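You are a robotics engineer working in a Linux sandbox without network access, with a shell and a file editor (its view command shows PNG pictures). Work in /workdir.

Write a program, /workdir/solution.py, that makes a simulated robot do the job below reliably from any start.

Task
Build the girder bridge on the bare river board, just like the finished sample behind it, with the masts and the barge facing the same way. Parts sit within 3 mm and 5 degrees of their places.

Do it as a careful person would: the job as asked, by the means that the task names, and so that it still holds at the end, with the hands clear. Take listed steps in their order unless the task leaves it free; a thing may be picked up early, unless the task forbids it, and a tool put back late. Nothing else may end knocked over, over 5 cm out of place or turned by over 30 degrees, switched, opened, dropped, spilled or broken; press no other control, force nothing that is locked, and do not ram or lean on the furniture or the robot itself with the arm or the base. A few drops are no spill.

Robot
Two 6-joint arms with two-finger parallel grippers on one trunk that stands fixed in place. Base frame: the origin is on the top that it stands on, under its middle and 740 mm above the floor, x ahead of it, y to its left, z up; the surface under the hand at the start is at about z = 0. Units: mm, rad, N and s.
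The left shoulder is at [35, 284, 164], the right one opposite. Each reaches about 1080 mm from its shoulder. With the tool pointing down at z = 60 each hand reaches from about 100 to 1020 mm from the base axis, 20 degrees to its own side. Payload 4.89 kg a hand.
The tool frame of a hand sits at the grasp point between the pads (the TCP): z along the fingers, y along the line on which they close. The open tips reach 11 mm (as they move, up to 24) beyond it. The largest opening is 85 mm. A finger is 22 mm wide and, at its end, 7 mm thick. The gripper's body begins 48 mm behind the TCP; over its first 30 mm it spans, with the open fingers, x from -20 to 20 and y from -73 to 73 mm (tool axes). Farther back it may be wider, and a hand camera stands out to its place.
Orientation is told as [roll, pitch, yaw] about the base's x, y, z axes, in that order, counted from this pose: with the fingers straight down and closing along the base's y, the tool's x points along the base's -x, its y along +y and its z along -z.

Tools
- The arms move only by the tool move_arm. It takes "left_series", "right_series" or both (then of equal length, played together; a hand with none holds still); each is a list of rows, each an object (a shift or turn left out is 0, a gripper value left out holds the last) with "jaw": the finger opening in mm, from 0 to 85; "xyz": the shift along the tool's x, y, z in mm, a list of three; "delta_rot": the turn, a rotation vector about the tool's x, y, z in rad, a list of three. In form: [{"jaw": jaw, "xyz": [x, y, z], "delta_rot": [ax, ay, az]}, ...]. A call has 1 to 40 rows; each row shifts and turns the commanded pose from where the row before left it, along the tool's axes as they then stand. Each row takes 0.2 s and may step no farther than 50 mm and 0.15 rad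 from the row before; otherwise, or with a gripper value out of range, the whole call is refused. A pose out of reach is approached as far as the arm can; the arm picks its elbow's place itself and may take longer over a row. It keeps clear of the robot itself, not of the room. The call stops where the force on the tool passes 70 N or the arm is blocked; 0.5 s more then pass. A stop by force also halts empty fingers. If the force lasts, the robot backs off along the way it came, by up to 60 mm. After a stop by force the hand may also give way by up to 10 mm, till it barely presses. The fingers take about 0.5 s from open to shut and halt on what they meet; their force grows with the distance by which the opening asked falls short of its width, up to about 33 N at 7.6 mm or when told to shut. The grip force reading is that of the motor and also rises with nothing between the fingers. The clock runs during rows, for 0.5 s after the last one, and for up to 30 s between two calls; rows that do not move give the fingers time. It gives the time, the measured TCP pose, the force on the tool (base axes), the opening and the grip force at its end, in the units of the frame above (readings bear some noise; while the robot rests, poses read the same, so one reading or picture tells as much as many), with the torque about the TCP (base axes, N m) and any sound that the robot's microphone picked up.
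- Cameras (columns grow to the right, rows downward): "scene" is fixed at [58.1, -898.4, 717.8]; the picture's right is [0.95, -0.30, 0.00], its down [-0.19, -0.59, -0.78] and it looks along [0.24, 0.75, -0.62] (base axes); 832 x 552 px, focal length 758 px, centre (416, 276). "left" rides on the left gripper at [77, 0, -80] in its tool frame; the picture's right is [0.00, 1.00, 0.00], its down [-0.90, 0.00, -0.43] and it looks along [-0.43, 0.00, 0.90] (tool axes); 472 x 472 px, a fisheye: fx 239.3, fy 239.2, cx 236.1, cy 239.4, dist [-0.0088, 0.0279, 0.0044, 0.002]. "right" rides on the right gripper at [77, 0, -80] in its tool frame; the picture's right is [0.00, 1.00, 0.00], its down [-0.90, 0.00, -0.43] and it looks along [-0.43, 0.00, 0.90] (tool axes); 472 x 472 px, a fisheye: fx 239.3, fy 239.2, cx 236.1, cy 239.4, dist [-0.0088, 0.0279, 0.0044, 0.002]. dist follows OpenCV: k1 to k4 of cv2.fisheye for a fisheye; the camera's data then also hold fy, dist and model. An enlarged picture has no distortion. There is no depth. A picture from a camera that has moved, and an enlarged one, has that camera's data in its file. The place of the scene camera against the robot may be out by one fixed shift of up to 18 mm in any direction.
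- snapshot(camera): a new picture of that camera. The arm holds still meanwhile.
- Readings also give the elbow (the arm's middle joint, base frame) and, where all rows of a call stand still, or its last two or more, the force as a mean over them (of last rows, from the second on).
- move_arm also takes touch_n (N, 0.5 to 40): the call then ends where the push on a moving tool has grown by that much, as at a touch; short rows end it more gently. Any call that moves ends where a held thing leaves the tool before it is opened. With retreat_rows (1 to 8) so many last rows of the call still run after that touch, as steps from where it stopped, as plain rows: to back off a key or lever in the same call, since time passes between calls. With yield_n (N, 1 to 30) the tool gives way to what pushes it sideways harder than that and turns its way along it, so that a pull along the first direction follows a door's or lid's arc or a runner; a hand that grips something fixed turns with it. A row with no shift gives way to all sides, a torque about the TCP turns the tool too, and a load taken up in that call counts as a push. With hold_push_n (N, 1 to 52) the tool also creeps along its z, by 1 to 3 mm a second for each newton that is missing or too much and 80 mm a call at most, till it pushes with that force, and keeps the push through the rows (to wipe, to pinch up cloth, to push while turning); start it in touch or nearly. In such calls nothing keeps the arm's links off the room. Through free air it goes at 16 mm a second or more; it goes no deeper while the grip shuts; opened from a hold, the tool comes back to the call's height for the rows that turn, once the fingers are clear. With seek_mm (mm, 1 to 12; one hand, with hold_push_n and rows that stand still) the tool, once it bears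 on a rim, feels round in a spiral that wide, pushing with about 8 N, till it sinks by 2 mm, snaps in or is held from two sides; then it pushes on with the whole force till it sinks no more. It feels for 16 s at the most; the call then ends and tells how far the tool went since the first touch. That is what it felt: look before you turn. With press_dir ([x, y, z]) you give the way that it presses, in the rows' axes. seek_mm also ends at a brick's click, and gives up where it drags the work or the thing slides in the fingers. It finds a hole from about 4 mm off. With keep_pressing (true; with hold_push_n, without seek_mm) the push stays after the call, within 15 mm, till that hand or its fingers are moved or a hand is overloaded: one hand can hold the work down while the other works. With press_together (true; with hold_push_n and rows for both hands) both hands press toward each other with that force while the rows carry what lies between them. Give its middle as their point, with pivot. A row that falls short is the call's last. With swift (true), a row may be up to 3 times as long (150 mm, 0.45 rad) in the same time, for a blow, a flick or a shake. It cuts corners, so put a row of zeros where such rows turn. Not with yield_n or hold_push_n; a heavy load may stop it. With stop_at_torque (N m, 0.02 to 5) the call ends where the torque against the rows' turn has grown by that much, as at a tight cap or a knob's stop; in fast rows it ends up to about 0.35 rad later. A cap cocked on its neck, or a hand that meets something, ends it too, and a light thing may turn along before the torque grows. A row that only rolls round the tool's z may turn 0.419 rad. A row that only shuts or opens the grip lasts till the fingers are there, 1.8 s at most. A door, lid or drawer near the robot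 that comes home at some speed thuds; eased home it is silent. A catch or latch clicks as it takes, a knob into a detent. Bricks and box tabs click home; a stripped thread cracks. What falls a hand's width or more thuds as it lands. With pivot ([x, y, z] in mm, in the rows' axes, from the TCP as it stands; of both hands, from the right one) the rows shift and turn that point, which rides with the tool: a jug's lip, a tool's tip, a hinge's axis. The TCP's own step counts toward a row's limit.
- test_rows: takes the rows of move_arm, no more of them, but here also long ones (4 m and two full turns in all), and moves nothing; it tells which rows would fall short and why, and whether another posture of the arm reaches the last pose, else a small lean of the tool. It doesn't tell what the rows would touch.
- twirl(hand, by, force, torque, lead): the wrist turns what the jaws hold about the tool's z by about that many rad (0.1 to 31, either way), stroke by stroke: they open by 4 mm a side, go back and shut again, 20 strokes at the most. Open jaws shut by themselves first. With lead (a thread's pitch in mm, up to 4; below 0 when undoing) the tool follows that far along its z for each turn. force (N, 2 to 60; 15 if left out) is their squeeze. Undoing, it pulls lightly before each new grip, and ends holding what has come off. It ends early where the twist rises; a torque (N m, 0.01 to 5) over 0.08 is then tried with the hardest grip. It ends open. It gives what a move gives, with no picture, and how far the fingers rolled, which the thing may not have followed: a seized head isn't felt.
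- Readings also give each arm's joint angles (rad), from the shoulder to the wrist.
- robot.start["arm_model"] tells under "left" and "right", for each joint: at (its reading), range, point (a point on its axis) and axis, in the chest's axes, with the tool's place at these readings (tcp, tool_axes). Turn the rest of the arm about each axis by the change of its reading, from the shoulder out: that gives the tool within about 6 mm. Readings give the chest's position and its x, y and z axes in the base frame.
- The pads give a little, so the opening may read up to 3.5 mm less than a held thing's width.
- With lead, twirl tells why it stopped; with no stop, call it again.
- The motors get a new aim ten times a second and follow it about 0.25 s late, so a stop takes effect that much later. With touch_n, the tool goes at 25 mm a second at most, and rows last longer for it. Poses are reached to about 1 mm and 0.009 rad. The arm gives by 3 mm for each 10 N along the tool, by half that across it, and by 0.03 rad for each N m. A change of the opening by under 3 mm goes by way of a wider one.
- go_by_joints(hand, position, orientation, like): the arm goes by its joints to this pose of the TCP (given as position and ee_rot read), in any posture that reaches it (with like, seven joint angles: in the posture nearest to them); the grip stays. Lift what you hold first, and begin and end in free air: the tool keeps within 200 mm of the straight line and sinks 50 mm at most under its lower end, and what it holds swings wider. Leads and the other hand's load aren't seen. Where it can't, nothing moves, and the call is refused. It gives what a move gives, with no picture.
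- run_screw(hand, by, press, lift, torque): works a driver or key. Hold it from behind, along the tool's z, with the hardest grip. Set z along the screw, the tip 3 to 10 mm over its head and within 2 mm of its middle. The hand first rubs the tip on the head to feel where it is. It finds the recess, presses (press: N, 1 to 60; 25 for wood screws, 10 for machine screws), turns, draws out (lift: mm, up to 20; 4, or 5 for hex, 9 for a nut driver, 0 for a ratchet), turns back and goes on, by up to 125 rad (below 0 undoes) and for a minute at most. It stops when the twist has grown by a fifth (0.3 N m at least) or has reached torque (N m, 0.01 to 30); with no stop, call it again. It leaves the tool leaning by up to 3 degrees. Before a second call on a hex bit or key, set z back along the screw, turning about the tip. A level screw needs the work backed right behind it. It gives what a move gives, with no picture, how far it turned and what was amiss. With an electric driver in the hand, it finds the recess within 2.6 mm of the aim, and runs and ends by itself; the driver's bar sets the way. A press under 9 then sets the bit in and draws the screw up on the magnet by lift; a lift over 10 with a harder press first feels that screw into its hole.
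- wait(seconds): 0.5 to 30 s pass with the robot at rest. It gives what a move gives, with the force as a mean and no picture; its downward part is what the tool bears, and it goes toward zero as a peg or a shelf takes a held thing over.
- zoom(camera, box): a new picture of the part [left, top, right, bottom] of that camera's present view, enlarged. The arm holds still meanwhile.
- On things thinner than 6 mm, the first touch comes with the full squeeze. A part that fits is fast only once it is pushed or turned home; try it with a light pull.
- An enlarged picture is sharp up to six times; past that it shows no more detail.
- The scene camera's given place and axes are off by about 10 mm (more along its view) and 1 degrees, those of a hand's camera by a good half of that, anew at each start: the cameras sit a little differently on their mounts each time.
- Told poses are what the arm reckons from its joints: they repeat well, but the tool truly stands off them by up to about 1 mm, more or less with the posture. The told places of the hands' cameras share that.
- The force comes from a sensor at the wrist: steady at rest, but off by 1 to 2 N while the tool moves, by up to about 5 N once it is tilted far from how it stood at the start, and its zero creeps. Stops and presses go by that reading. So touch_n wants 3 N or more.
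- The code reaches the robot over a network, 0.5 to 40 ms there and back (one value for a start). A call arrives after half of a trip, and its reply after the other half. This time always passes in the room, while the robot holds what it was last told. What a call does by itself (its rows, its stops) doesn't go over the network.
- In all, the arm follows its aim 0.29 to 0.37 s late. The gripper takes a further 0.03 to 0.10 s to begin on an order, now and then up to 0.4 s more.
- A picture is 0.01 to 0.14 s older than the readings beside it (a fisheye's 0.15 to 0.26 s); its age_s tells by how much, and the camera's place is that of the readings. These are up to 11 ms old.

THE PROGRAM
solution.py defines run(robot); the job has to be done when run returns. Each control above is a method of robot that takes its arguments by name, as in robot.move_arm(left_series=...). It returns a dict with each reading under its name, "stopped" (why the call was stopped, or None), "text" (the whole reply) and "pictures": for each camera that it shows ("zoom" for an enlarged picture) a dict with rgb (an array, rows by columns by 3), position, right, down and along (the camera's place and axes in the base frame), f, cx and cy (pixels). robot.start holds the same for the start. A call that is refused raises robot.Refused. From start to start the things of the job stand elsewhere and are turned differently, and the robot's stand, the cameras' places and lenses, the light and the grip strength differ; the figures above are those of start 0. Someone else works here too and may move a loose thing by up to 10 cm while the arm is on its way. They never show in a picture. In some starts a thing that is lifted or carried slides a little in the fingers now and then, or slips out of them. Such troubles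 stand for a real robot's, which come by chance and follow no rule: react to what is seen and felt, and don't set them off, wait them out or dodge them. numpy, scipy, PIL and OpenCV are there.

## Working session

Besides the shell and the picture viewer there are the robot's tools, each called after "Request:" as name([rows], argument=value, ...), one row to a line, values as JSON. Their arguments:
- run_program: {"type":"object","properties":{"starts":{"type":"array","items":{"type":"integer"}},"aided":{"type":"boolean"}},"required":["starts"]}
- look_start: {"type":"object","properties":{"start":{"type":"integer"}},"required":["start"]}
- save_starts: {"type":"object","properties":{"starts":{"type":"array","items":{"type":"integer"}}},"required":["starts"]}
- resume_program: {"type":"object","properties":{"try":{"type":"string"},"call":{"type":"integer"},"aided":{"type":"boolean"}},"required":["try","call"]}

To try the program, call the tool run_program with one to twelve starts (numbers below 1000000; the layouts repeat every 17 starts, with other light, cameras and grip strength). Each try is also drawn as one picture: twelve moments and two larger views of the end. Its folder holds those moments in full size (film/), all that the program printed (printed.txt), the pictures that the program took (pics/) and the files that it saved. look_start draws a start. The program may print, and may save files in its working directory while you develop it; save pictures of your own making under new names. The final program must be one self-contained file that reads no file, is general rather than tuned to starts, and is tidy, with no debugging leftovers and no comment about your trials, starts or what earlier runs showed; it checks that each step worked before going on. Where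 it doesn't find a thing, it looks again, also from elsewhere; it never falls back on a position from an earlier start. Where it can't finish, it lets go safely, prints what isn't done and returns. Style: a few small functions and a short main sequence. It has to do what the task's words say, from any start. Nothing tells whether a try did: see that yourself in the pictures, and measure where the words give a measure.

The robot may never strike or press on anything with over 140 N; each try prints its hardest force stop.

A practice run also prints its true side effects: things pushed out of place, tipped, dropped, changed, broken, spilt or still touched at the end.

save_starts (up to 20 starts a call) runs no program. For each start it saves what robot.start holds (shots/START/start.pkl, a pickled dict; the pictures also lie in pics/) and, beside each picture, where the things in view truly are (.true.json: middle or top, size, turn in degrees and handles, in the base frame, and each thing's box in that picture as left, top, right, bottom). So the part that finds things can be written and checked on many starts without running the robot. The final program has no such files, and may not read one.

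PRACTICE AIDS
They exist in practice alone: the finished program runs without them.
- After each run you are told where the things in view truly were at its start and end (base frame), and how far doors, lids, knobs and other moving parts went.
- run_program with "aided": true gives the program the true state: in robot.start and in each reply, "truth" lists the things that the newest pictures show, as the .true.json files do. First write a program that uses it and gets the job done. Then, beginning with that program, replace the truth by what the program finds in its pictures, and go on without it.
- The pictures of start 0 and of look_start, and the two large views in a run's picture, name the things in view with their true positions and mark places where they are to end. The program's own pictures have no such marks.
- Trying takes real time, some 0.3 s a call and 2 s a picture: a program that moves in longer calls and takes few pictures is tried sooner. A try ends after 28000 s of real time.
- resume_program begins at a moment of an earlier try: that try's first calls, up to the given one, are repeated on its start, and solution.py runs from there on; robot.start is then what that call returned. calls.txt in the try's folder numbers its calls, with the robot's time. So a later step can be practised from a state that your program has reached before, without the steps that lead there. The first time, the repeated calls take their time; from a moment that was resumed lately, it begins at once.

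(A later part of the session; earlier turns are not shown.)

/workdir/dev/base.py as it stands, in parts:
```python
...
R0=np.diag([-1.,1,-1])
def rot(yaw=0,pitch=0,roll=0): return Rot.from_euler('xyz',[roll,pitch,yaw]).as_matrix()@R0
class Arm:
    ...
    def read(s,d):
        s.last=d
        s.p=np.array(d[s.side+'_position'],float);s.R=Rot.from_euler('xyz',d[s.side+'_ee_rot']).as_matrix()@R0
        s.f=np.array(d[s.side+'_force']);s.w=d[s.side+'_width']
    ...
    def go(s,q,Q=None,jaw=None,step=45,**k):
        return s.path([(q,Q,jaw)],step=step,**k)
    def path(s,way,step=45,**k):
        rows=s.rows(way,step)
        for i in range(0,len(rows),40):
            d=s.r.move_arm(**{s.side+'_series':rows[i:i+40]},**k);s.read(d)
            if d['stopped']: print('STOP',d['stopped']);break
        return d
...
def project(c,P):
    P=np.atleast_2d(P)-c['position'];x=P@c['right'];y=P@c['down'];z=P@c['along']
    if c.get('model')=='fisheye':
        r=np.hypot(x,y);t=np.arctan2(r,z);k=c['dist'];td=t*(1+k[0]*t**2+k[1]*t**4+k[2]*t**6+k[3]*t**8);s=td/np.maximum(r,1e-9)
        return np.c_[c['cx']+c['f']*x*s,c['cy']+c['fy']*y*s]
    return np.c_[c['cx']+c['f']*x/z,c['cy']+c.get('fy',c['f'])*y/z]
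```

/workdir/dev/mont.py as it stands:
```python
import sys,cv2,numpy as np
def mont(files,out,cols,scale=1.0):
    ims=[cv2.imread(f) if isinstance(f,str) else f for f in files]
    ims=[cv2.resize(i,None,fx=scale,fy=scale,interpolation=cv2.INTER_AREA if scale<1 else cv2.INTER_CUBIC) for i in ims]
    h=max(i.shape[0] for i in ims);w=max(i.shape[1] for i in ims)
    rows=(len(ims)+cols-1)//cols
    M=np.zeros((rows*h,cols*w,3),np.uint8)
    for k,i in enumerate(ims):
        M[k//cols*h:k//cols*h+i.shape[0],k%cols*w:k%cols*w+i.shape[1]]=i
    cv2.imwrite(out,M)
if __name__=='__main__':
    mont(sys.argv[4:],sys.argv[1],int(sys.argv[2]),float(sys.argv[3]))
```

Request:
run_program(starts=[0], aided=true)

```text
start 0: the program ran to its end; ended at 10 s after 16 calls; force stops 0; side effects: none; picture: runs/003_start0/film.png
truly, at the start (base frame, mm): stone pier middle [489.0, -89.0, 26.0], turned 169.0 degrees; red barge middle [484.0, -284.0, 10.0], turned 96.0 degrees; stone abutment middle [416.0, -344.0, 31.0], turned 125.0 degrees; track deck middle [404.0, -213.0, 9.0], turned -78.0 degrees; green top brace middle [523.0, -478.0, 5.0], turned 129.0 degrees; catenary mast middle [469.0, 11.0, 43.0], turned -46.0 degrees; green side girder middle [159.0, -267.0, 35.0], turned -91.0 degrees; green side girder middle [316.0, -384.0, 35.0], turned 84.0 degrees; stone abutment middle [388.0, 296.0, 31.0], turned -8.0 degrees; track deck middle [398.0, 122.0, 9.0], turned -91.0 degrees; green top brace middle [96.0, 121.0, 5.0], turned -37.0 degrees; catenary mast middle [504.0, 101.0, 43.0], turned 1.0 degrees; green side girder middle [267.0, 251.0, 35.0], turned -99.0 degrees; green side girder middle [322.0, 271.0, 35.0], turned 91.0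 degrees; river board middle [279.0, -50.0, 10.0], turned -90.0 degrees; black headlamp middle [406.0, 477.0, 10.0], turned 160.0 degrees
truly, at the end (base frame, mm): stone pier middle [489.0, -89.0, 26.0], turned 169.0 degrees; red barge middle [484.0, -284.0, 10.0], turned 96.0 degrees; stone abutment middle [416.0, -344.0, 31.0], turned 125.0 degrees; track deck middle [404.0, -213.0, 9.0], turned -78.0 degrees; green top brace middle [523.0, -478.0, 5.0], turned 129.0 degrees; catenary mast middle [469.0, 11.0, 43.0], turned -46.0 degrees; green side girder middle [159.0, -267.0, 35.0], turned -91.0 degrees; green side girder middle [316.0, -384.0, 35.0], turned 84.0 degrees; stone abutment middle [388.0, 296.0, 31.0], turned -8.0 degrees; track deck middle [398.0, 122.0, 9.0], turned -91.0 degrees; green top brace middle [96.0, 121.0, 5.0], turned -37.0 degrees; catenary mast middle [504.0, 101.0, 43.0], turned 1.0 degrees; green side girder middle [267.0, 251.0, 35.0], turned -99.0 degrees; green side girder middle [322.0, 271.0, 35.0], turned 91.0 degrees; black headlamp middle [406.0, 477.0, 10.0], turned 160.0 degrees; black headlamp middle [346.0, 485.0, 10.0], turned -160.0 degrees
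_elbow: [-107.9, 380.0, 553.1]
right_position: [498.1, -257.9, 283.9]
right_ee_rot: [0.0, 0.0, 0.0]
right_force: [0.4, 0.4, -0.3]
right_torque: [-0.06, 0.05, 0.02]
right_width: 85.2
right_gripper_force: 0.0
right_joint angles: [0.063, -0.094, 0.0, 1.82, 1.728, 1.571, 0.063]
right_elbow: [20.1, -416.1, 587.1]
left joints allow a turn about the tool's z of: [2.793, -3.142]
chest position: [0.1, 0.1, 163.9]
chest axes: [[1.0, 0.0001, 0.0], [-0.0001, 1.0, 0.0], [0.0, 0.0, 1.0]] dict_keys([])
board [314. -50. 235.] [313.8 -49.7 235. ] 1.975137710571289
3.6273252964019775
4.703762054443359 1.13 times; it has an f, cx and cy of its own
{'position': array([279.2, -48.2, 341.3]), 'right': array([ 0.0037,  1.    , -0.0054]), 'down': array([ 1.    , -0.0037,  0.0013]), 'along': array([ 0.0012, -0.0054, -1.    ]), 'f': 271.3, 'cx': 236.0, 'cy': 238.8, 'age_s': 0.209, 'rgb': (472, 472, 3)}
deck [ 439. -213.  165.] [ 439.8 -213.1  164. ] 1.0312573909759521
2.5659399032592773
3.36987566947937 2.61 times; it has an f, cx and cy of its own
{'position': array([ 405.8, -212.9,  270.2]), 'right': array([0.0017, 1.    , 0.0067]), 'down': array([ 1.    , -0.0017, -0.0013]), 'along': array([-0.0013,  0.0067, -1.    ]), 'f': 623.5, 'cx': 242.4, 'cy': 241.8, 'age_s': 0.205, 'rgb': (472, 472, 3)}
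abut [ 451. -344.  165.] [ 451.2 -343.7  165. ] 0.9026365280151367
2.097066640853882
2.8911399841308594 4.17 times; it has an f, cx and cy of its own
{'position': array([ 417.1, -342.8,  271. ]), 'right': array([5.e-04, 1.e+00, 3.e-04]), 'down': array([ 1.0e+00, -5.0e-04, -1.6e-03]), 'along': array([-1.6e-03,  3.0e-04, -1.0e+00]), 'f': 998.0, 'cx': 242.9, 'cy': 242.2, 'age_s': 0.203, 'rgb': (472, 472, 3)}
pier [492. -89. 170.] [492.4 -89.1 168.5] 1.5740129947662354
2.909269094467163
3.687361240386963 4.17 times; it has an f, cx and cy of its own
{'position': array([431.4, -87.6, 261.5]), 'right': array([-0.0044,  1.    , -0.0081]), 'down': array([0.9632, 0.0064, 0.2687]), 'along': array([ 0.2687, -0.0066, -0.9632]), 'f': 998.0, 'cx': 238.7, 'cy': 244.3, 'age_s': 0.212, 'rgb': (472, 472, 3)}
sample [527. -50. 315.] [527.3 -50.3 315.4] 1.0508768558502197
2.2607064247131348
3.2897791862487793 1.11 times; it has an f, cx and cy of its own
{'position': array([441.5, -49.4, 385.6]), 'right': array([0.0036, 1.    , 0.0022]), 'down': array([ 0.8398, -0.0042,  0.5429]), 'along': array([ 5.429e-01, -1.000e-04, -8.398e-01]), 'f': 265.3, 'cx': 238.1, 'cy': 239.8, 'age_s': 0.224, 'rgb': (472, 472, 3)}
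```

```bash
cd /workdir; ls runs/003_start0 runs/003_start0/*/; cat runs/003_start0/calls.txt; head -c 3000 runs/003_start0/printed.txt | tail -c 300; cat runs/003_start0/pics/*zoom*.json | head -c 800; python3 dev/mont.py /tmp/m.png 3 1.3 runs/003_start0/pics/*zoom*.png
```

```text
runs/003_start0:
calls.txt
ex1.pkl
film
film.png
pics
printed.txt
solution.py

runs/003_start0/film/:
00_0s.png
01_0s.png
02_0s.png
03_6s.png
04_6s.png
05_6s.png
06_6s.png
07_6s.png
08_6s.png
09_10s.png
10_10s.png
11_10s.png

runs/003_start0/pics/:
000_left.json
000_left.png
000_right.json
000_right.png
000_scene.json
000_scene.png
003_right.json
003_right.png
004_zoom.json
004_zoom.png
007_right.json
007_right.png
008_zoom.json
008_zoom.png
010_right.json
010_right.png
011_zoom.json
011_zoom.png
013_right.json
013_right.png
014_zoom.json
014_zoom.png
016_right.json
016_right.png
017_zoom.json
017_zoom.png
1 1.9 s move_arm
2 3.9 s move_arm
3 3.9 s snapshot
4 4.0 s zoom
5 5.6 s move_arm
6 5.6 s snapshot
7 5.6 s zoom
8 6.9 s move_arm
9 6.9 s snapshot
10 6.9 s zoom
11 8.8 s move_arm
12 8.8 s snapshot
13 8.8 s zoom
14 10.4 s move_arm
15 10.4 s snapshot
16 10.4 s zoom
ripper_force: 0.0
right_joint angles: [0.063, -0.094, 0.0, 1.82, 1.728, 1.571, 0.063]
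right_elbow: [20.1, -416.1, 587.1]
left joints allow a turn about the tool's z of: [2.793, -3.142]
chest position: [0.1, 0.1, 163.9]
chest axes: [[1.0, 0.0001, 0.0], [-0.0001, 1.0, 0.0], [0.0, 0.0, 1.0]] dict_keys({"position": [279.2, -48.2, 341.3], "right": [0.0037, 1.0, -0.0054], "down": [1.0, -0.0037, 0.0013], "along": [0.0012, -0.0054, -1.0], "f": 271.3, "cx": 236.0, "cy": 238.8, "age_s": 0.209}{"position": [405.8, -212.9, 270.2], "right": [0.0017, 1.0, 0.0067], "down": [1.0, -0.0017, -0.0013], "along": [-0.0013, 0.0067, -1.0], "f": 623.5, "cx": 242.4, "cy": 241.8, "age_s": 0.205}{"position": [417.1, -342.8, 271.0], "right": [0.0005, 1.0, 0.0003], "down": [1.0, -0.0005, -0.0016], "along": [-0.0016, 0.0003, -1.0], "f": 998.0, "cx": 242.9, "cy": 242.2, "age_s": 0.203}{"position": [431.4, -87.6, 261.5], "right": [-0.0044, 1.0, -0.0081], "down": [0.9632, 0.0064, 0.2687], "along": [0.2687, -0.0066, -0.9632], "f": 998.0, "cx": 238.7, "cy": 244.3, "age_s": 0.212}{"position": [441.5, -49.4, 385.6], "rig
```

View /tmp/m.png

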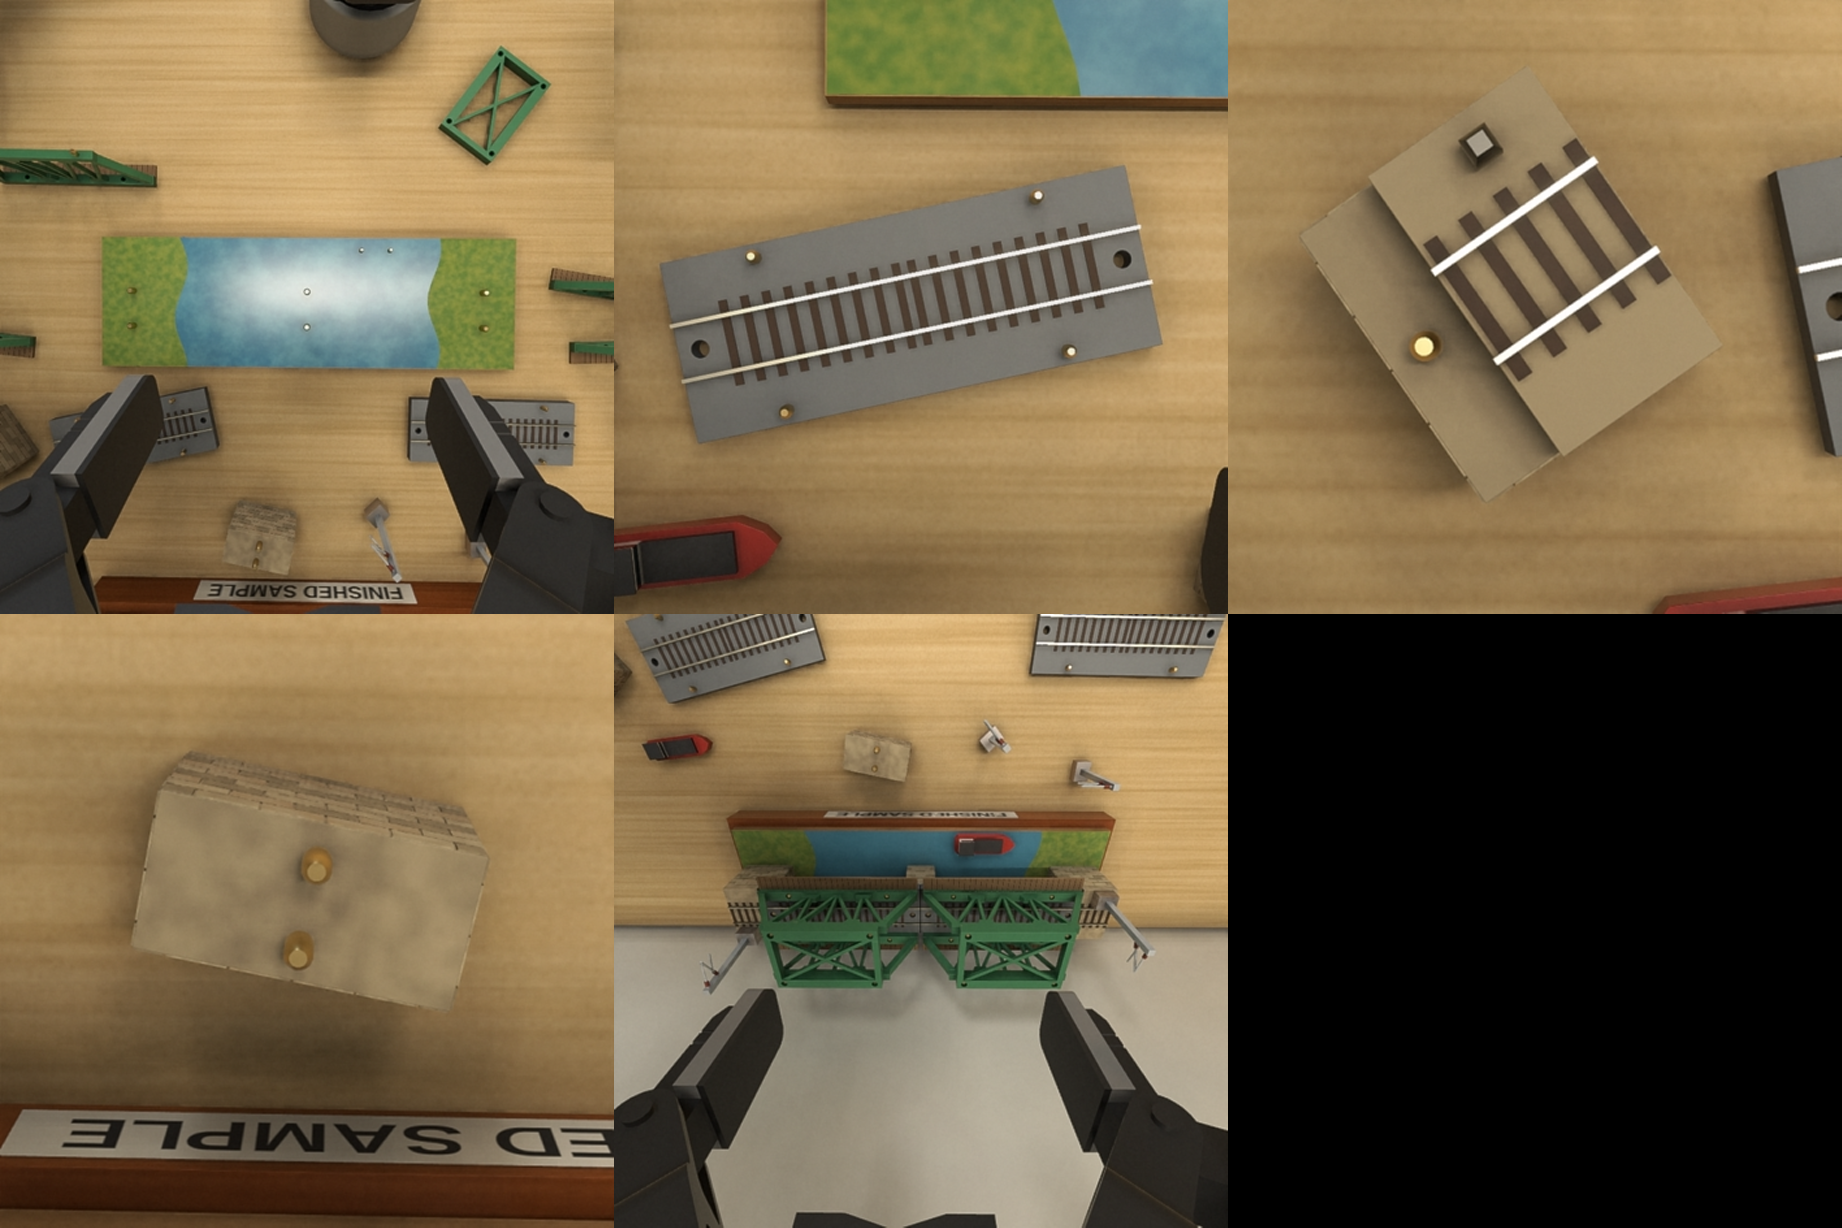

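View /workdir/runs/003_start0/film.png

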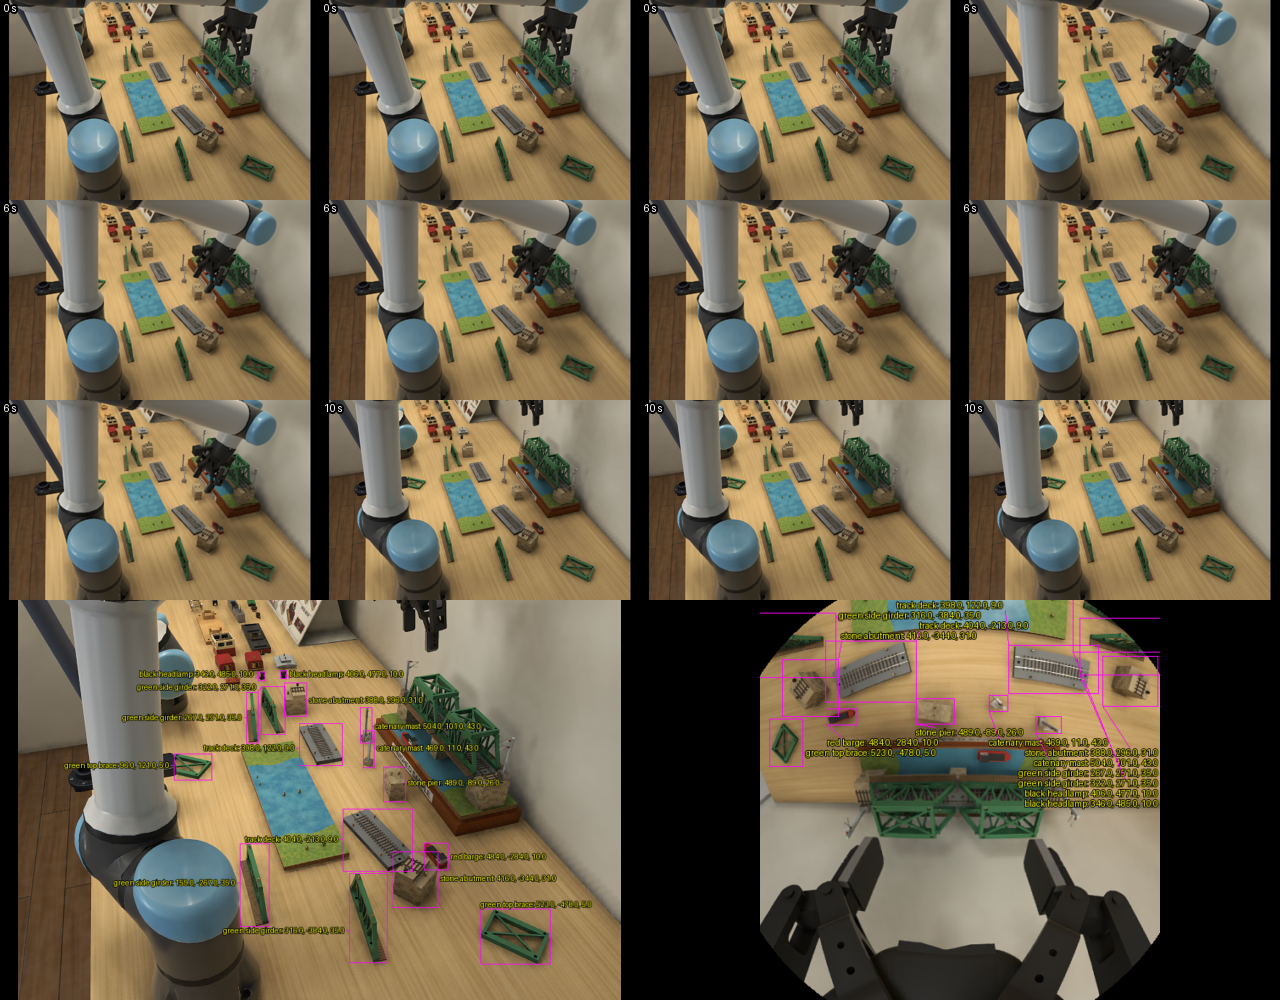

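```bash
cd /workdir; cat >> dev/base.py <<'E'
OUT=[]
def look(robot,a,target,dist,az,el,size,name,extra=()):
    Q=rot(yaw=az,pitch=-(np.pi/2-el)+0.443)
    along=Q@np.array([-0.4287,0,0.9034]);c=np.array(target)-dist*along
    p=c-Q@np.array([77,0,-80.])
    a.go(p,Q);a.read(robot.wait(seconds=0.6))
    shot(robot,a,target,size,name)
    for t,s,n in extra: shot(robot,a,t,s,n)
def shot(robot,a,target,size,name):
    c=dict(robot.start['pictures'][a.side]);c0=c
    R0_=Rot.from_euler('xyz',robot.start[a.side+'_ee_rot']).as_matrix()@R0;p0=np.array(robot.start[a.side+'_position'])
    M=a.R@R0_.T
    c={**c,'position':a.p+M@(c0['position']-p0),'right':M@c0['right'],'down':M@c0['down'],'along':M@c0['along']}
    u=project(c,np.array(target,float))[0];h=size/np.linalg.norm(c['position']-target)*239/2
    box=[int(u[0]-h),int(u[1]-h),int(u[0]-h)+int(2*h),int(u[1]-h)+int(2*h)]
    try: z=robot.zoom(camera=a.side,box=box)
    except robot.Refused as e: print('refused',name,box,e);return
    pic=z['pictures']['zoom']
    print(len(OUT),name,box,a.p,list(z.keys()) if len(OUT)==0 else '',{k:(v if k!='rgb' else v.shape) for k,v in pic.items() if k in('f','cx','cy','rgb')})
    OUT.append(dict(name=name,side=a.side,pic=pic,p=a.p,R=a.R,box=box,w=a.w,q=a.last[a.side+'_joint angles']))
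    pickle.dump(OUT,open('ex.pkl','wb'))
E
cat dev/base.py > solution.py; cat >> solution.py <<'E'
def run(robot):
    L=Arm(robot,'left');R=Arm(robot,'right')
    L.go([400,400,330],rot())
    D=np.radians
    B=[279,-50,10]
    for az,el in [(0,90),(0,60),(70,65),(-70,65),(140,70),(-140,70)]:
        look(robot,R,B,300,D(az),D(el),240,'board',[([279,-190,10],160,'boardR'),([279,90,10],160,'boardL')] if el==90 else [])
    for az,el in [(0,90),(0,55),(80,55)]:
        look(robot,R,[404,-213,10],230,D(az),D(el),180,'deck',[([416,-344,35],110,'abut'),([484,-284,10],85,'barge')])
    for az,el in [(0,90),(0,45),(-70,50),(70,50)]:
        look(robot,R,[416,-344,35],210,D(az),D(el),110,'abut',[([484,-284,10],85,'barge')])
    for az,el in [(0,90),(0,45),(170,50),(70,60)]:
        look(robot,R,[316,-384,35],240,D(az),D(el),180,'girder')
    for az,el in [(0,90),(0,50),(-70,60)]:
        look(robot,R,[523,-478,5],200,D(az),D(el),130,'brace')
    for az,el in [(0,90),(0,45),(60,50)]:
        look(robot,R,[489,-89,35],220,D(az),D(el),100,'pier',[([469,11,43],120,'mast')])
    for az,el in [(0,90),(0,45),(45,45),(-45,50)]:
        look(robot,R,[469,11,43],220,D(az),D(el),110,'mast')
    for y in (-200,-50,100):
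        look(robot,R,[615,y,90],300,0,D(45),200,'sample')
    R.go([400,-300,330],rot())
E
```

```text
(no output)
```

Request:
run_program(starts=[0])

```text
start 0: the program ran to its end; ended at 113 s after 107 calls; force stops 0; side effects: none; picture: runs/004_start0/film.png
truly, at the start (base frame, mm): stone pier middle [489.0, -89.0, 26.0], turned 169.0 degrees; red barge middle [484.0, -284.0, 10.0], turned 96.0 degrees; stone abutment middle [416.0, -344.0, 31.0], turned 125.0 degrees; track deck middle [404.0, -213.0, 9.0], turned -78.0 degrees; green top brace middle [523.0, -478.0, 5.0], turned 129.0 degrees; catenary mast middle [469.0, 11.0, 43.0], turned -46.0 degrees; green side girder middle [159.0, -267.0, 35.0], turned -91.0 degrees; green side girder middle [316.0, -384.0, 35.0], turned 84.0 degrees; stone abutment middle [388.0, 296.0, 31.0], turned -8.0 degrees; track deck middle [398.0, 122.0, 9.0], turned -91.0 degrees; green top brace middle [96.0, 121.0, 5.0], turned -37.0 degrees; catenary mast middle [504.0, 101.0, 43.0], turned 1.0 degrees; green side girder middle [267.0, 251.0, 35.0], turned -99.0 degrees; green side girder middle [322.0, 271.0, 35.0], turned 91.0 degrees; river board middle [279.0, -50.0, 10.0], turned -90.0 degrees; black headlamp middle [406.0, 477.0, 10.0], turned 160.0 degrees
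truly, at the end (base frame, mm): stone pier middle [489.0, -89.0, 26.0], turned 169.0 degrees; red barge middle [484.0, -284.0, 10.0], turned 96.0 degrees; stone abutment middle [416.0, -344.0, 31.0], turned 125.0 degrees; track deck middle [404.0, -213.0, 9.0], turned -78.0 degrees; green top brace middle [523.0, -478.0, 5.0], turned 129.0 degrees; catenary mast middle [469.0, 11.0, 43.0], turned -46.0 degrees; green side girder middle [159.0, -267.0, 35.0], turned -91.0 degrees; green side girder middle [316.0, -384.0, 35.0], turned 84.0 degrees; stone abutment middle [388.0, 296.0, 31.0], turned -8.0 degrees; track deck middle [398.0, 122.0, 9.0], turned -91.0 degrees; green top brace middle [96.0, 121.0, 5.0], turned -37.0 degrees; catenary mast middle [504.0, 101.0, 43.0], turned 1.0 degrees; green side girder middle [267.0, 251.0, 35.0], turned -99.0 degrees; green side girder middle [322.0, 271.0, 35.0], turned 91.0 degrees; black headlamp middle [406.0, 477.0, 10.0], turned 160.0 degrees; black headlamp middle [346.0, 485.0, 10.0], turned -160.0 degrees
240, 234, 310] [ 402.6 -382.   138. ]  {'f': 1514.8, 'cx': 485.5, 'cy': -4.2, 'rgb': (472, 472, 3)}
25 girder [145, 147, 324, 326] [ 351.6 -384.1  169.5]  {'f': 568.9, 'cx': 240.5, 'cy': 244.3, 'rgb': (472, 472, 3)}
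26 girder [143, 148, 327, 332] [ 268.6 -385.   157.8]  {'f': 550.9, 'cx': 239.0, 'cy': 234.0, 'rgb': (472, 472, 3)}
27 girder [154, 136, 337, 319] [ 365.1 -391.8  161.3]  {'f': 546.2, 'cx': 208.8, 'cy': 269.7, 'rgb': (472, 472, 3)}
28 girder [145, 147, 324, 326] [ 303.8 -418.4  169. ]  {'f': 568.9, 'cx': 240.5, 'cy': 244.3, 'rgb': (472, 472, 3)}
STOP stopped in row 10 (right hand): the arm was blocked (hand on something outside); the commanded pose is now the measured one
29 brace [153, 185, 305, 337] [ 536.3 -474.3  102.4]  {'f': 674.6, 'cx': 259.5, 'cy': 164.7, 'rgb': (472, 472, 3)}
30 brace [158, 159, 312, 313] [ 489.4 -478.5  100.9]  {'f': 679.3, 'cx': 239.6, 'cy': 246.9, 'rgb': (472, 472, 3)}
31 brace [156, 160, 311, 315] [ 517.3 -461.1  103.9]  {'f': 674.1, 'cx': 244.2, 'cy': 242.0, 'rgb': (472, 472, 3)}
32 pier [181, 183, 288, 290] [524.3 -89.7 150.7]  {'f': 1017.4, 'cx': 243.3, 'cy': 249.0, 'rgb': (472, 472, 3)}
33 mast [279, 156, 400, 277] [524.3 -89.7 150.7]  {'f': 701.8, 'cx': -128.0, 'cy': 322.2, 'rgb': (472, 472, 3)}
34 pier [180, 182, 288, 290] [433.5 -89.3 140.9]  {'f': 1007.0, 'cx': 245.1, 'cy': 251.0, 'rgb': (472, 472, 3)}
35 mast [281, 163, 409, 291] [433.5 -89.3 140.9]  {'f': 652.4, 'cx': -124.2, 'cy': 280.7, 'rgb': (472, 472, 3)}
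36 pier [181, 182, 289, 290] [ 465.8 -128.9  145.6]  {'f': 1007.0, 'cx': 240.9, 'cy': 251.3, 'rgb': (472, 472, 3)}
37 mast [242, 242, 345, 345] [ 465.8 -128.9  145.6]  {'f': 939.0, 'cx': -23.1, 'cy': -9.2, 'rgb': (472, 472, 3)}
38 mast [176, 177, 295, 296] [504.3  10.2 158.1]  {'f': 907.3, 'cx': 238.2, 'cy': 247.8, 'rgb': (472, 472, 3)}
39 mast [175, 178, 294, 297] [412.7  11.2 148.6]  {'f': 907.3, 'cx': 242.5, 'cy': 243.5, 'rgb': (472, 472, 3)}
40 mast [176, 177, 295, 296] [429.1 -28.9 149.3]  {'f': 907.3, 'cx': 238.2, 'cy': 247.8, 'rgb': (472, 472, 3)}
41 mast [175, 178, 294, 297] [436.2  44.9 153.4]  {'f': 907.3, 'cx': 242.5, 'cy': 243.5, 'rgb': (472, 472, 3)}
42 sample [157, 159, 315, 317] [ 500.8 -200.5  252.5]  {'f': 660.6, 'cx': 236.1, 'cy': 240.3, 'rgb': (472, 472, 3)}
43 sample [154, 158, 313, 317] [502.2 -50.2 252.8]  {'f': 654.8, 'cx': 244.1, 'cy': 242.0, 'rgb': (472, 472, 3)}
44 sample [156, 157, 315, 316] [502.7  99.6 252.2]  {'f': 655.3, 'cx': 237.7, 'cy': 245.0, 'rgb': (472, 472, 3)}
```

```bash
cd /workdir; grep -n STOP runs/004_start0/printed.txt; head -3 runs/004_start0/printed.txt; cat > dev/showex.py <<'E'
import sys,pickle,cv2
sys.path.insert(0,'dev')
from mont import mont
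O=pickle.load(open(sys.argv[1],'rb'));cols=int(sys.argv[2]);sc=float(sys.argv[3])
ims=[]
for i in map(int,sys.argv[4:]):
    im=O[i]['pic']['rgb'][...,::-1].copy();cv2.putText(im,str(i),(4,16),0,.6,(255,255,255),2);ims.append(im)
mont(ims,'/tmp/m.png',cols,sc)
E
python3 -c "
import pickle
print([(i,o['name']) for i,o in enumerate(pickle.load(open('runs/004_start0/ex.pkl','rb')))])"
python3 dev/showex.py runs/004_start0/ex.pkl 4 1 9 10 11 12 13 15 16 19 20 21 23 24 25 26 27 28
```

```text
30:STOP stopped in row 10 (right hand): the arm was blocked (hand on something outside); the commanded pose is now the measured one
0 board [140, 142, 330, 332] [314.2 -50.4 205.2] ['stopped', 'text', '2.21 times; it has an f, cx and cy of its own', 'pictures'] {'f': 529.3, 'cx': 238.9, 'cy': 242.4, 'rgb': (472, 472, 3)}
1 boardR [74, 181, 189, 296] [314.2 -50.4 205.2]  {'f': 759.3, 'cx': 623.3, 'cy': 239.4, 'rgb': (472, 472, 3)}
2 boardL [282, 179, 397, 294] [314.2 -50.4 205.2]  {'f': 761.3, 'cx': -148.1, 'cy': 247.5, 'rgb': (472, 472, 3)}
[(0, 'board'), (1, 'boardR'), (2, 'boardL'), (3, 'board'), (4, 'board'), (5, 'board'), (6, 'board'), (7, 'board'), (8, 'deck'), (9, 'abut'), (10, 'barge'), (11, 'deck'), (12, 'abut'), (13, 'barge'), (14, 'deck'), (15, 'abut'), (16, 'barge'), (17, 'abut'), (18, 'barge'), (19, 'abut'), (20, 'barge'), (21, 'abut'), (22, 'barge'), (23, 'abut'), (24, 'barge'), (25, 'girder'), (26, 'girder'), (27, 'girder'), (28, 'girder'), (29, 'brace'), (30, 'brace'), (31, 'brace'), (32, 'pier'), (33, 'mast'), (34, 'pier'), (35, 'mast'), (36, 'pier'), (37, 'mast'), (38, 'mast'), (39, 'mast'), (40, 'mast'), (41, 'mast'), (42, 'sample'), (43, 'sample'), (44, 'sample')]
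```

View /tmp/m.png

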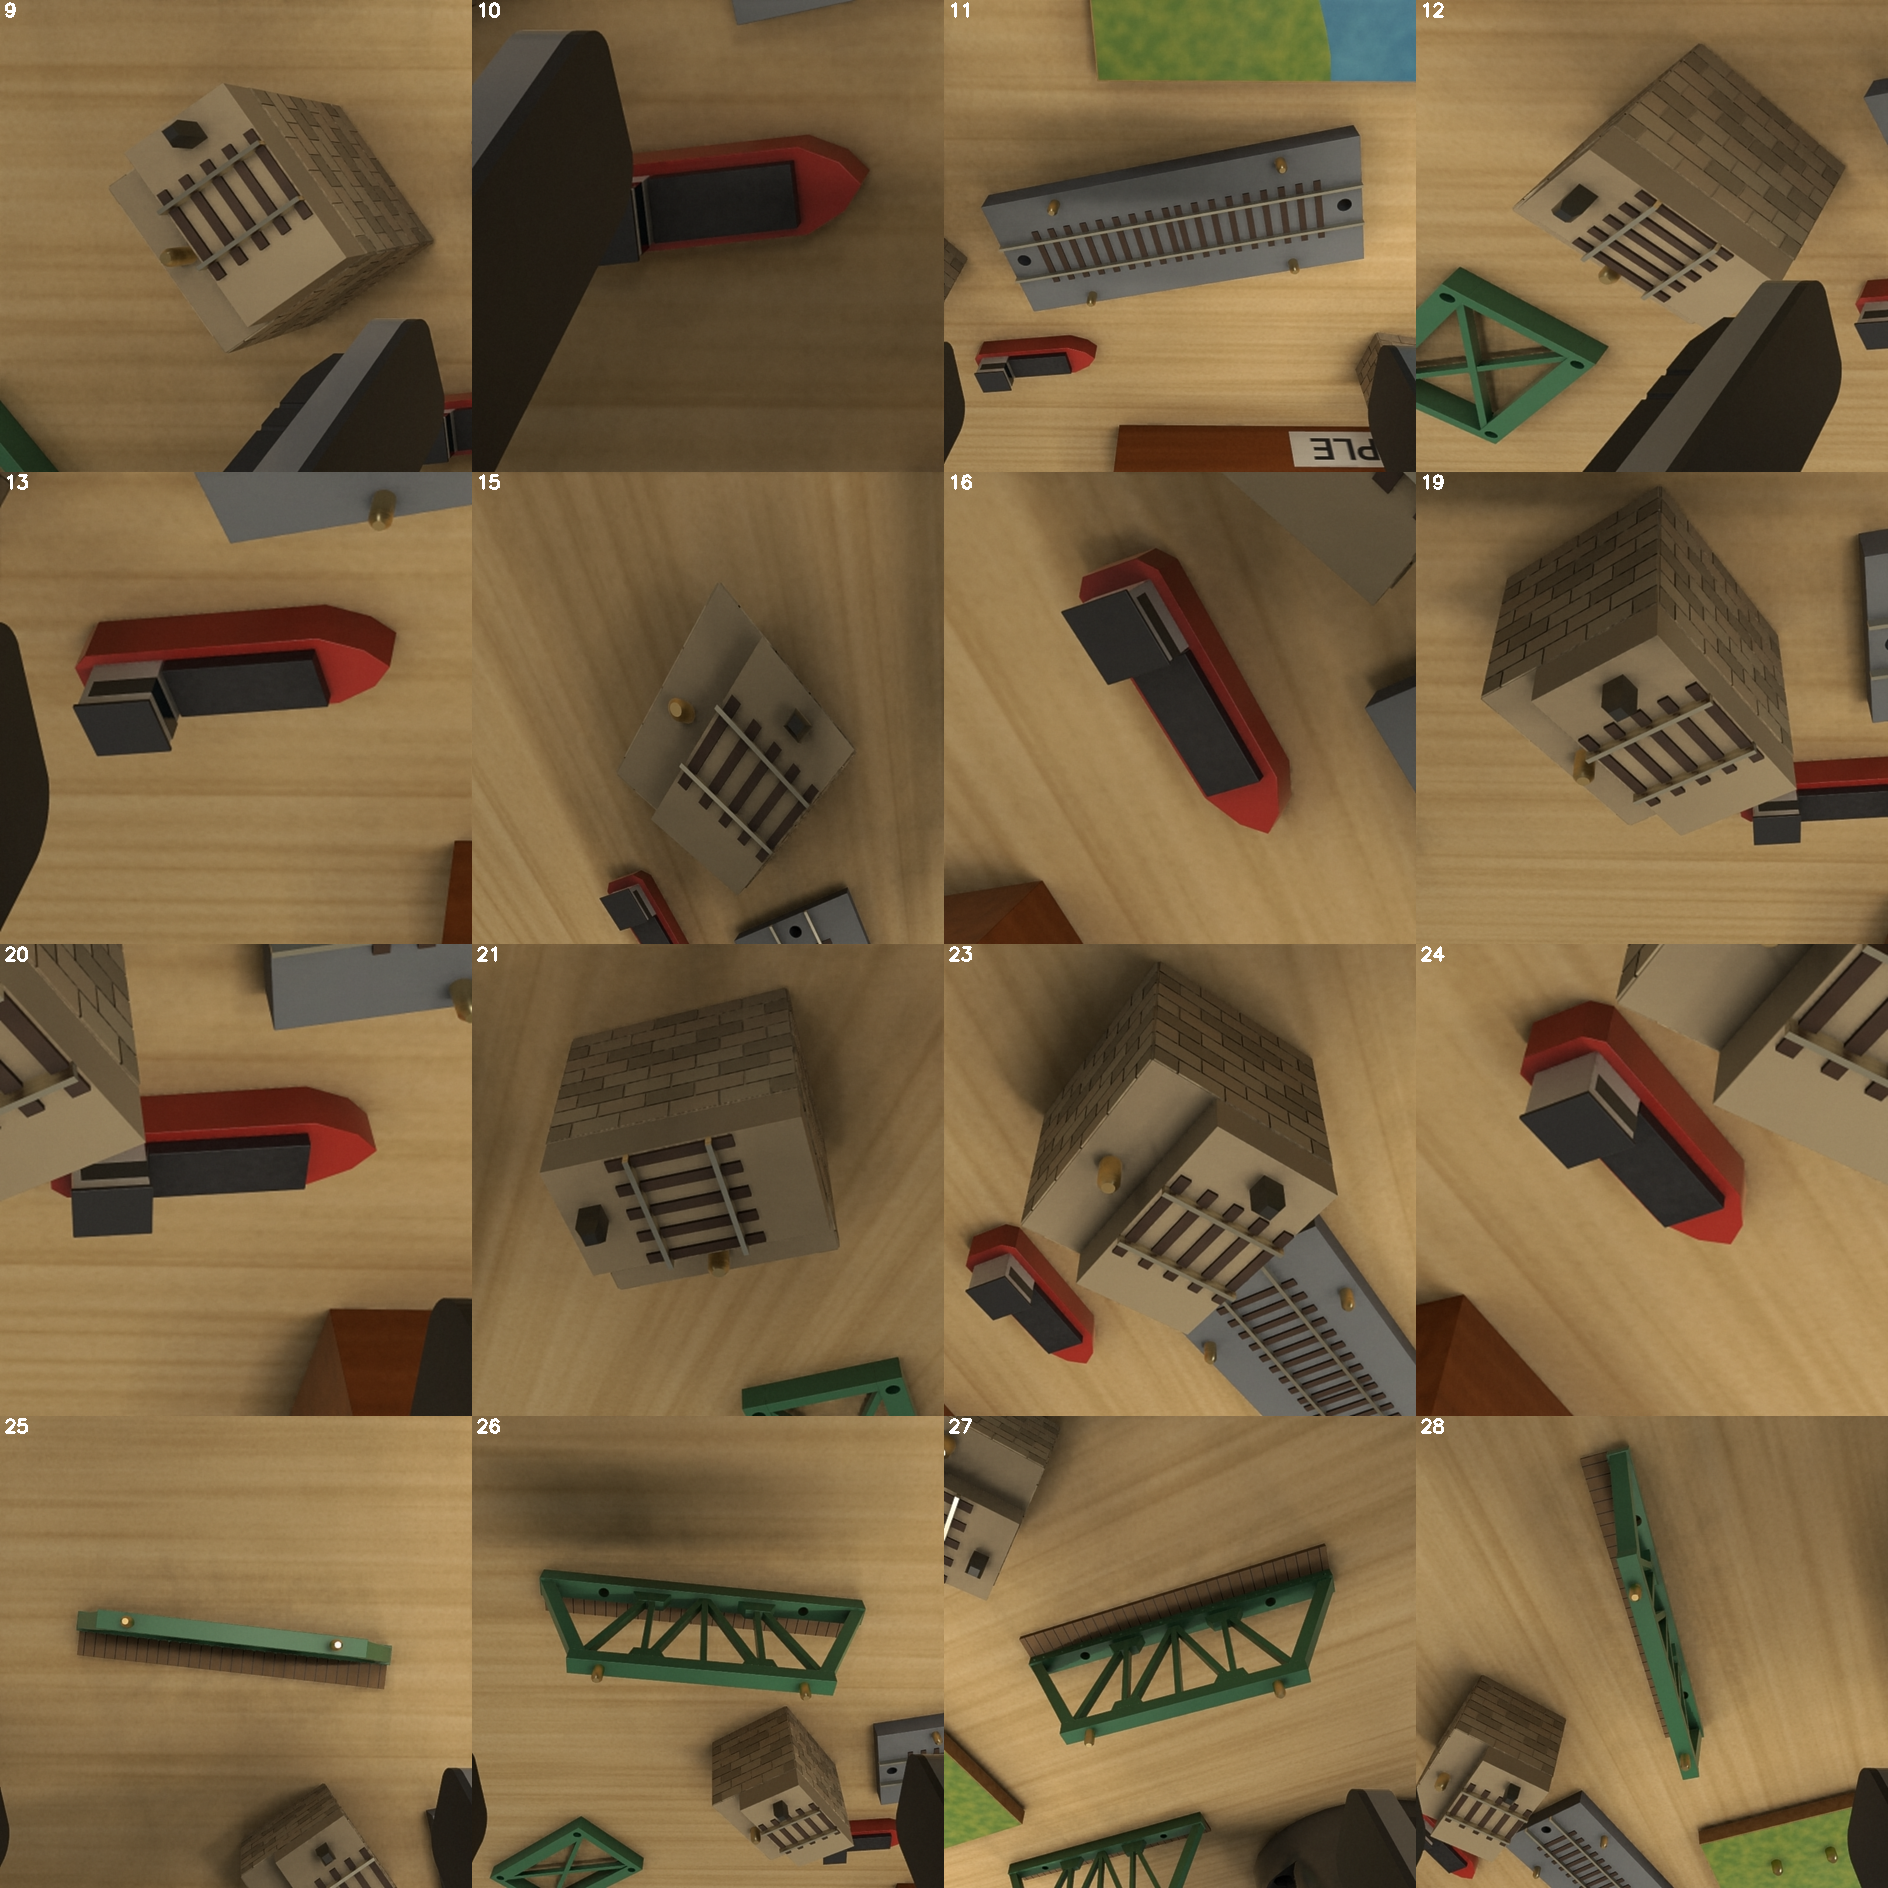

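```bash
cd /workdir; python3 dev/showex.py runs/004_start0/ex.pkl 4 1 29 30 34 36 35 38 39 40 41 42 43 44 1 2 3 6
```

```text
(no output)
```

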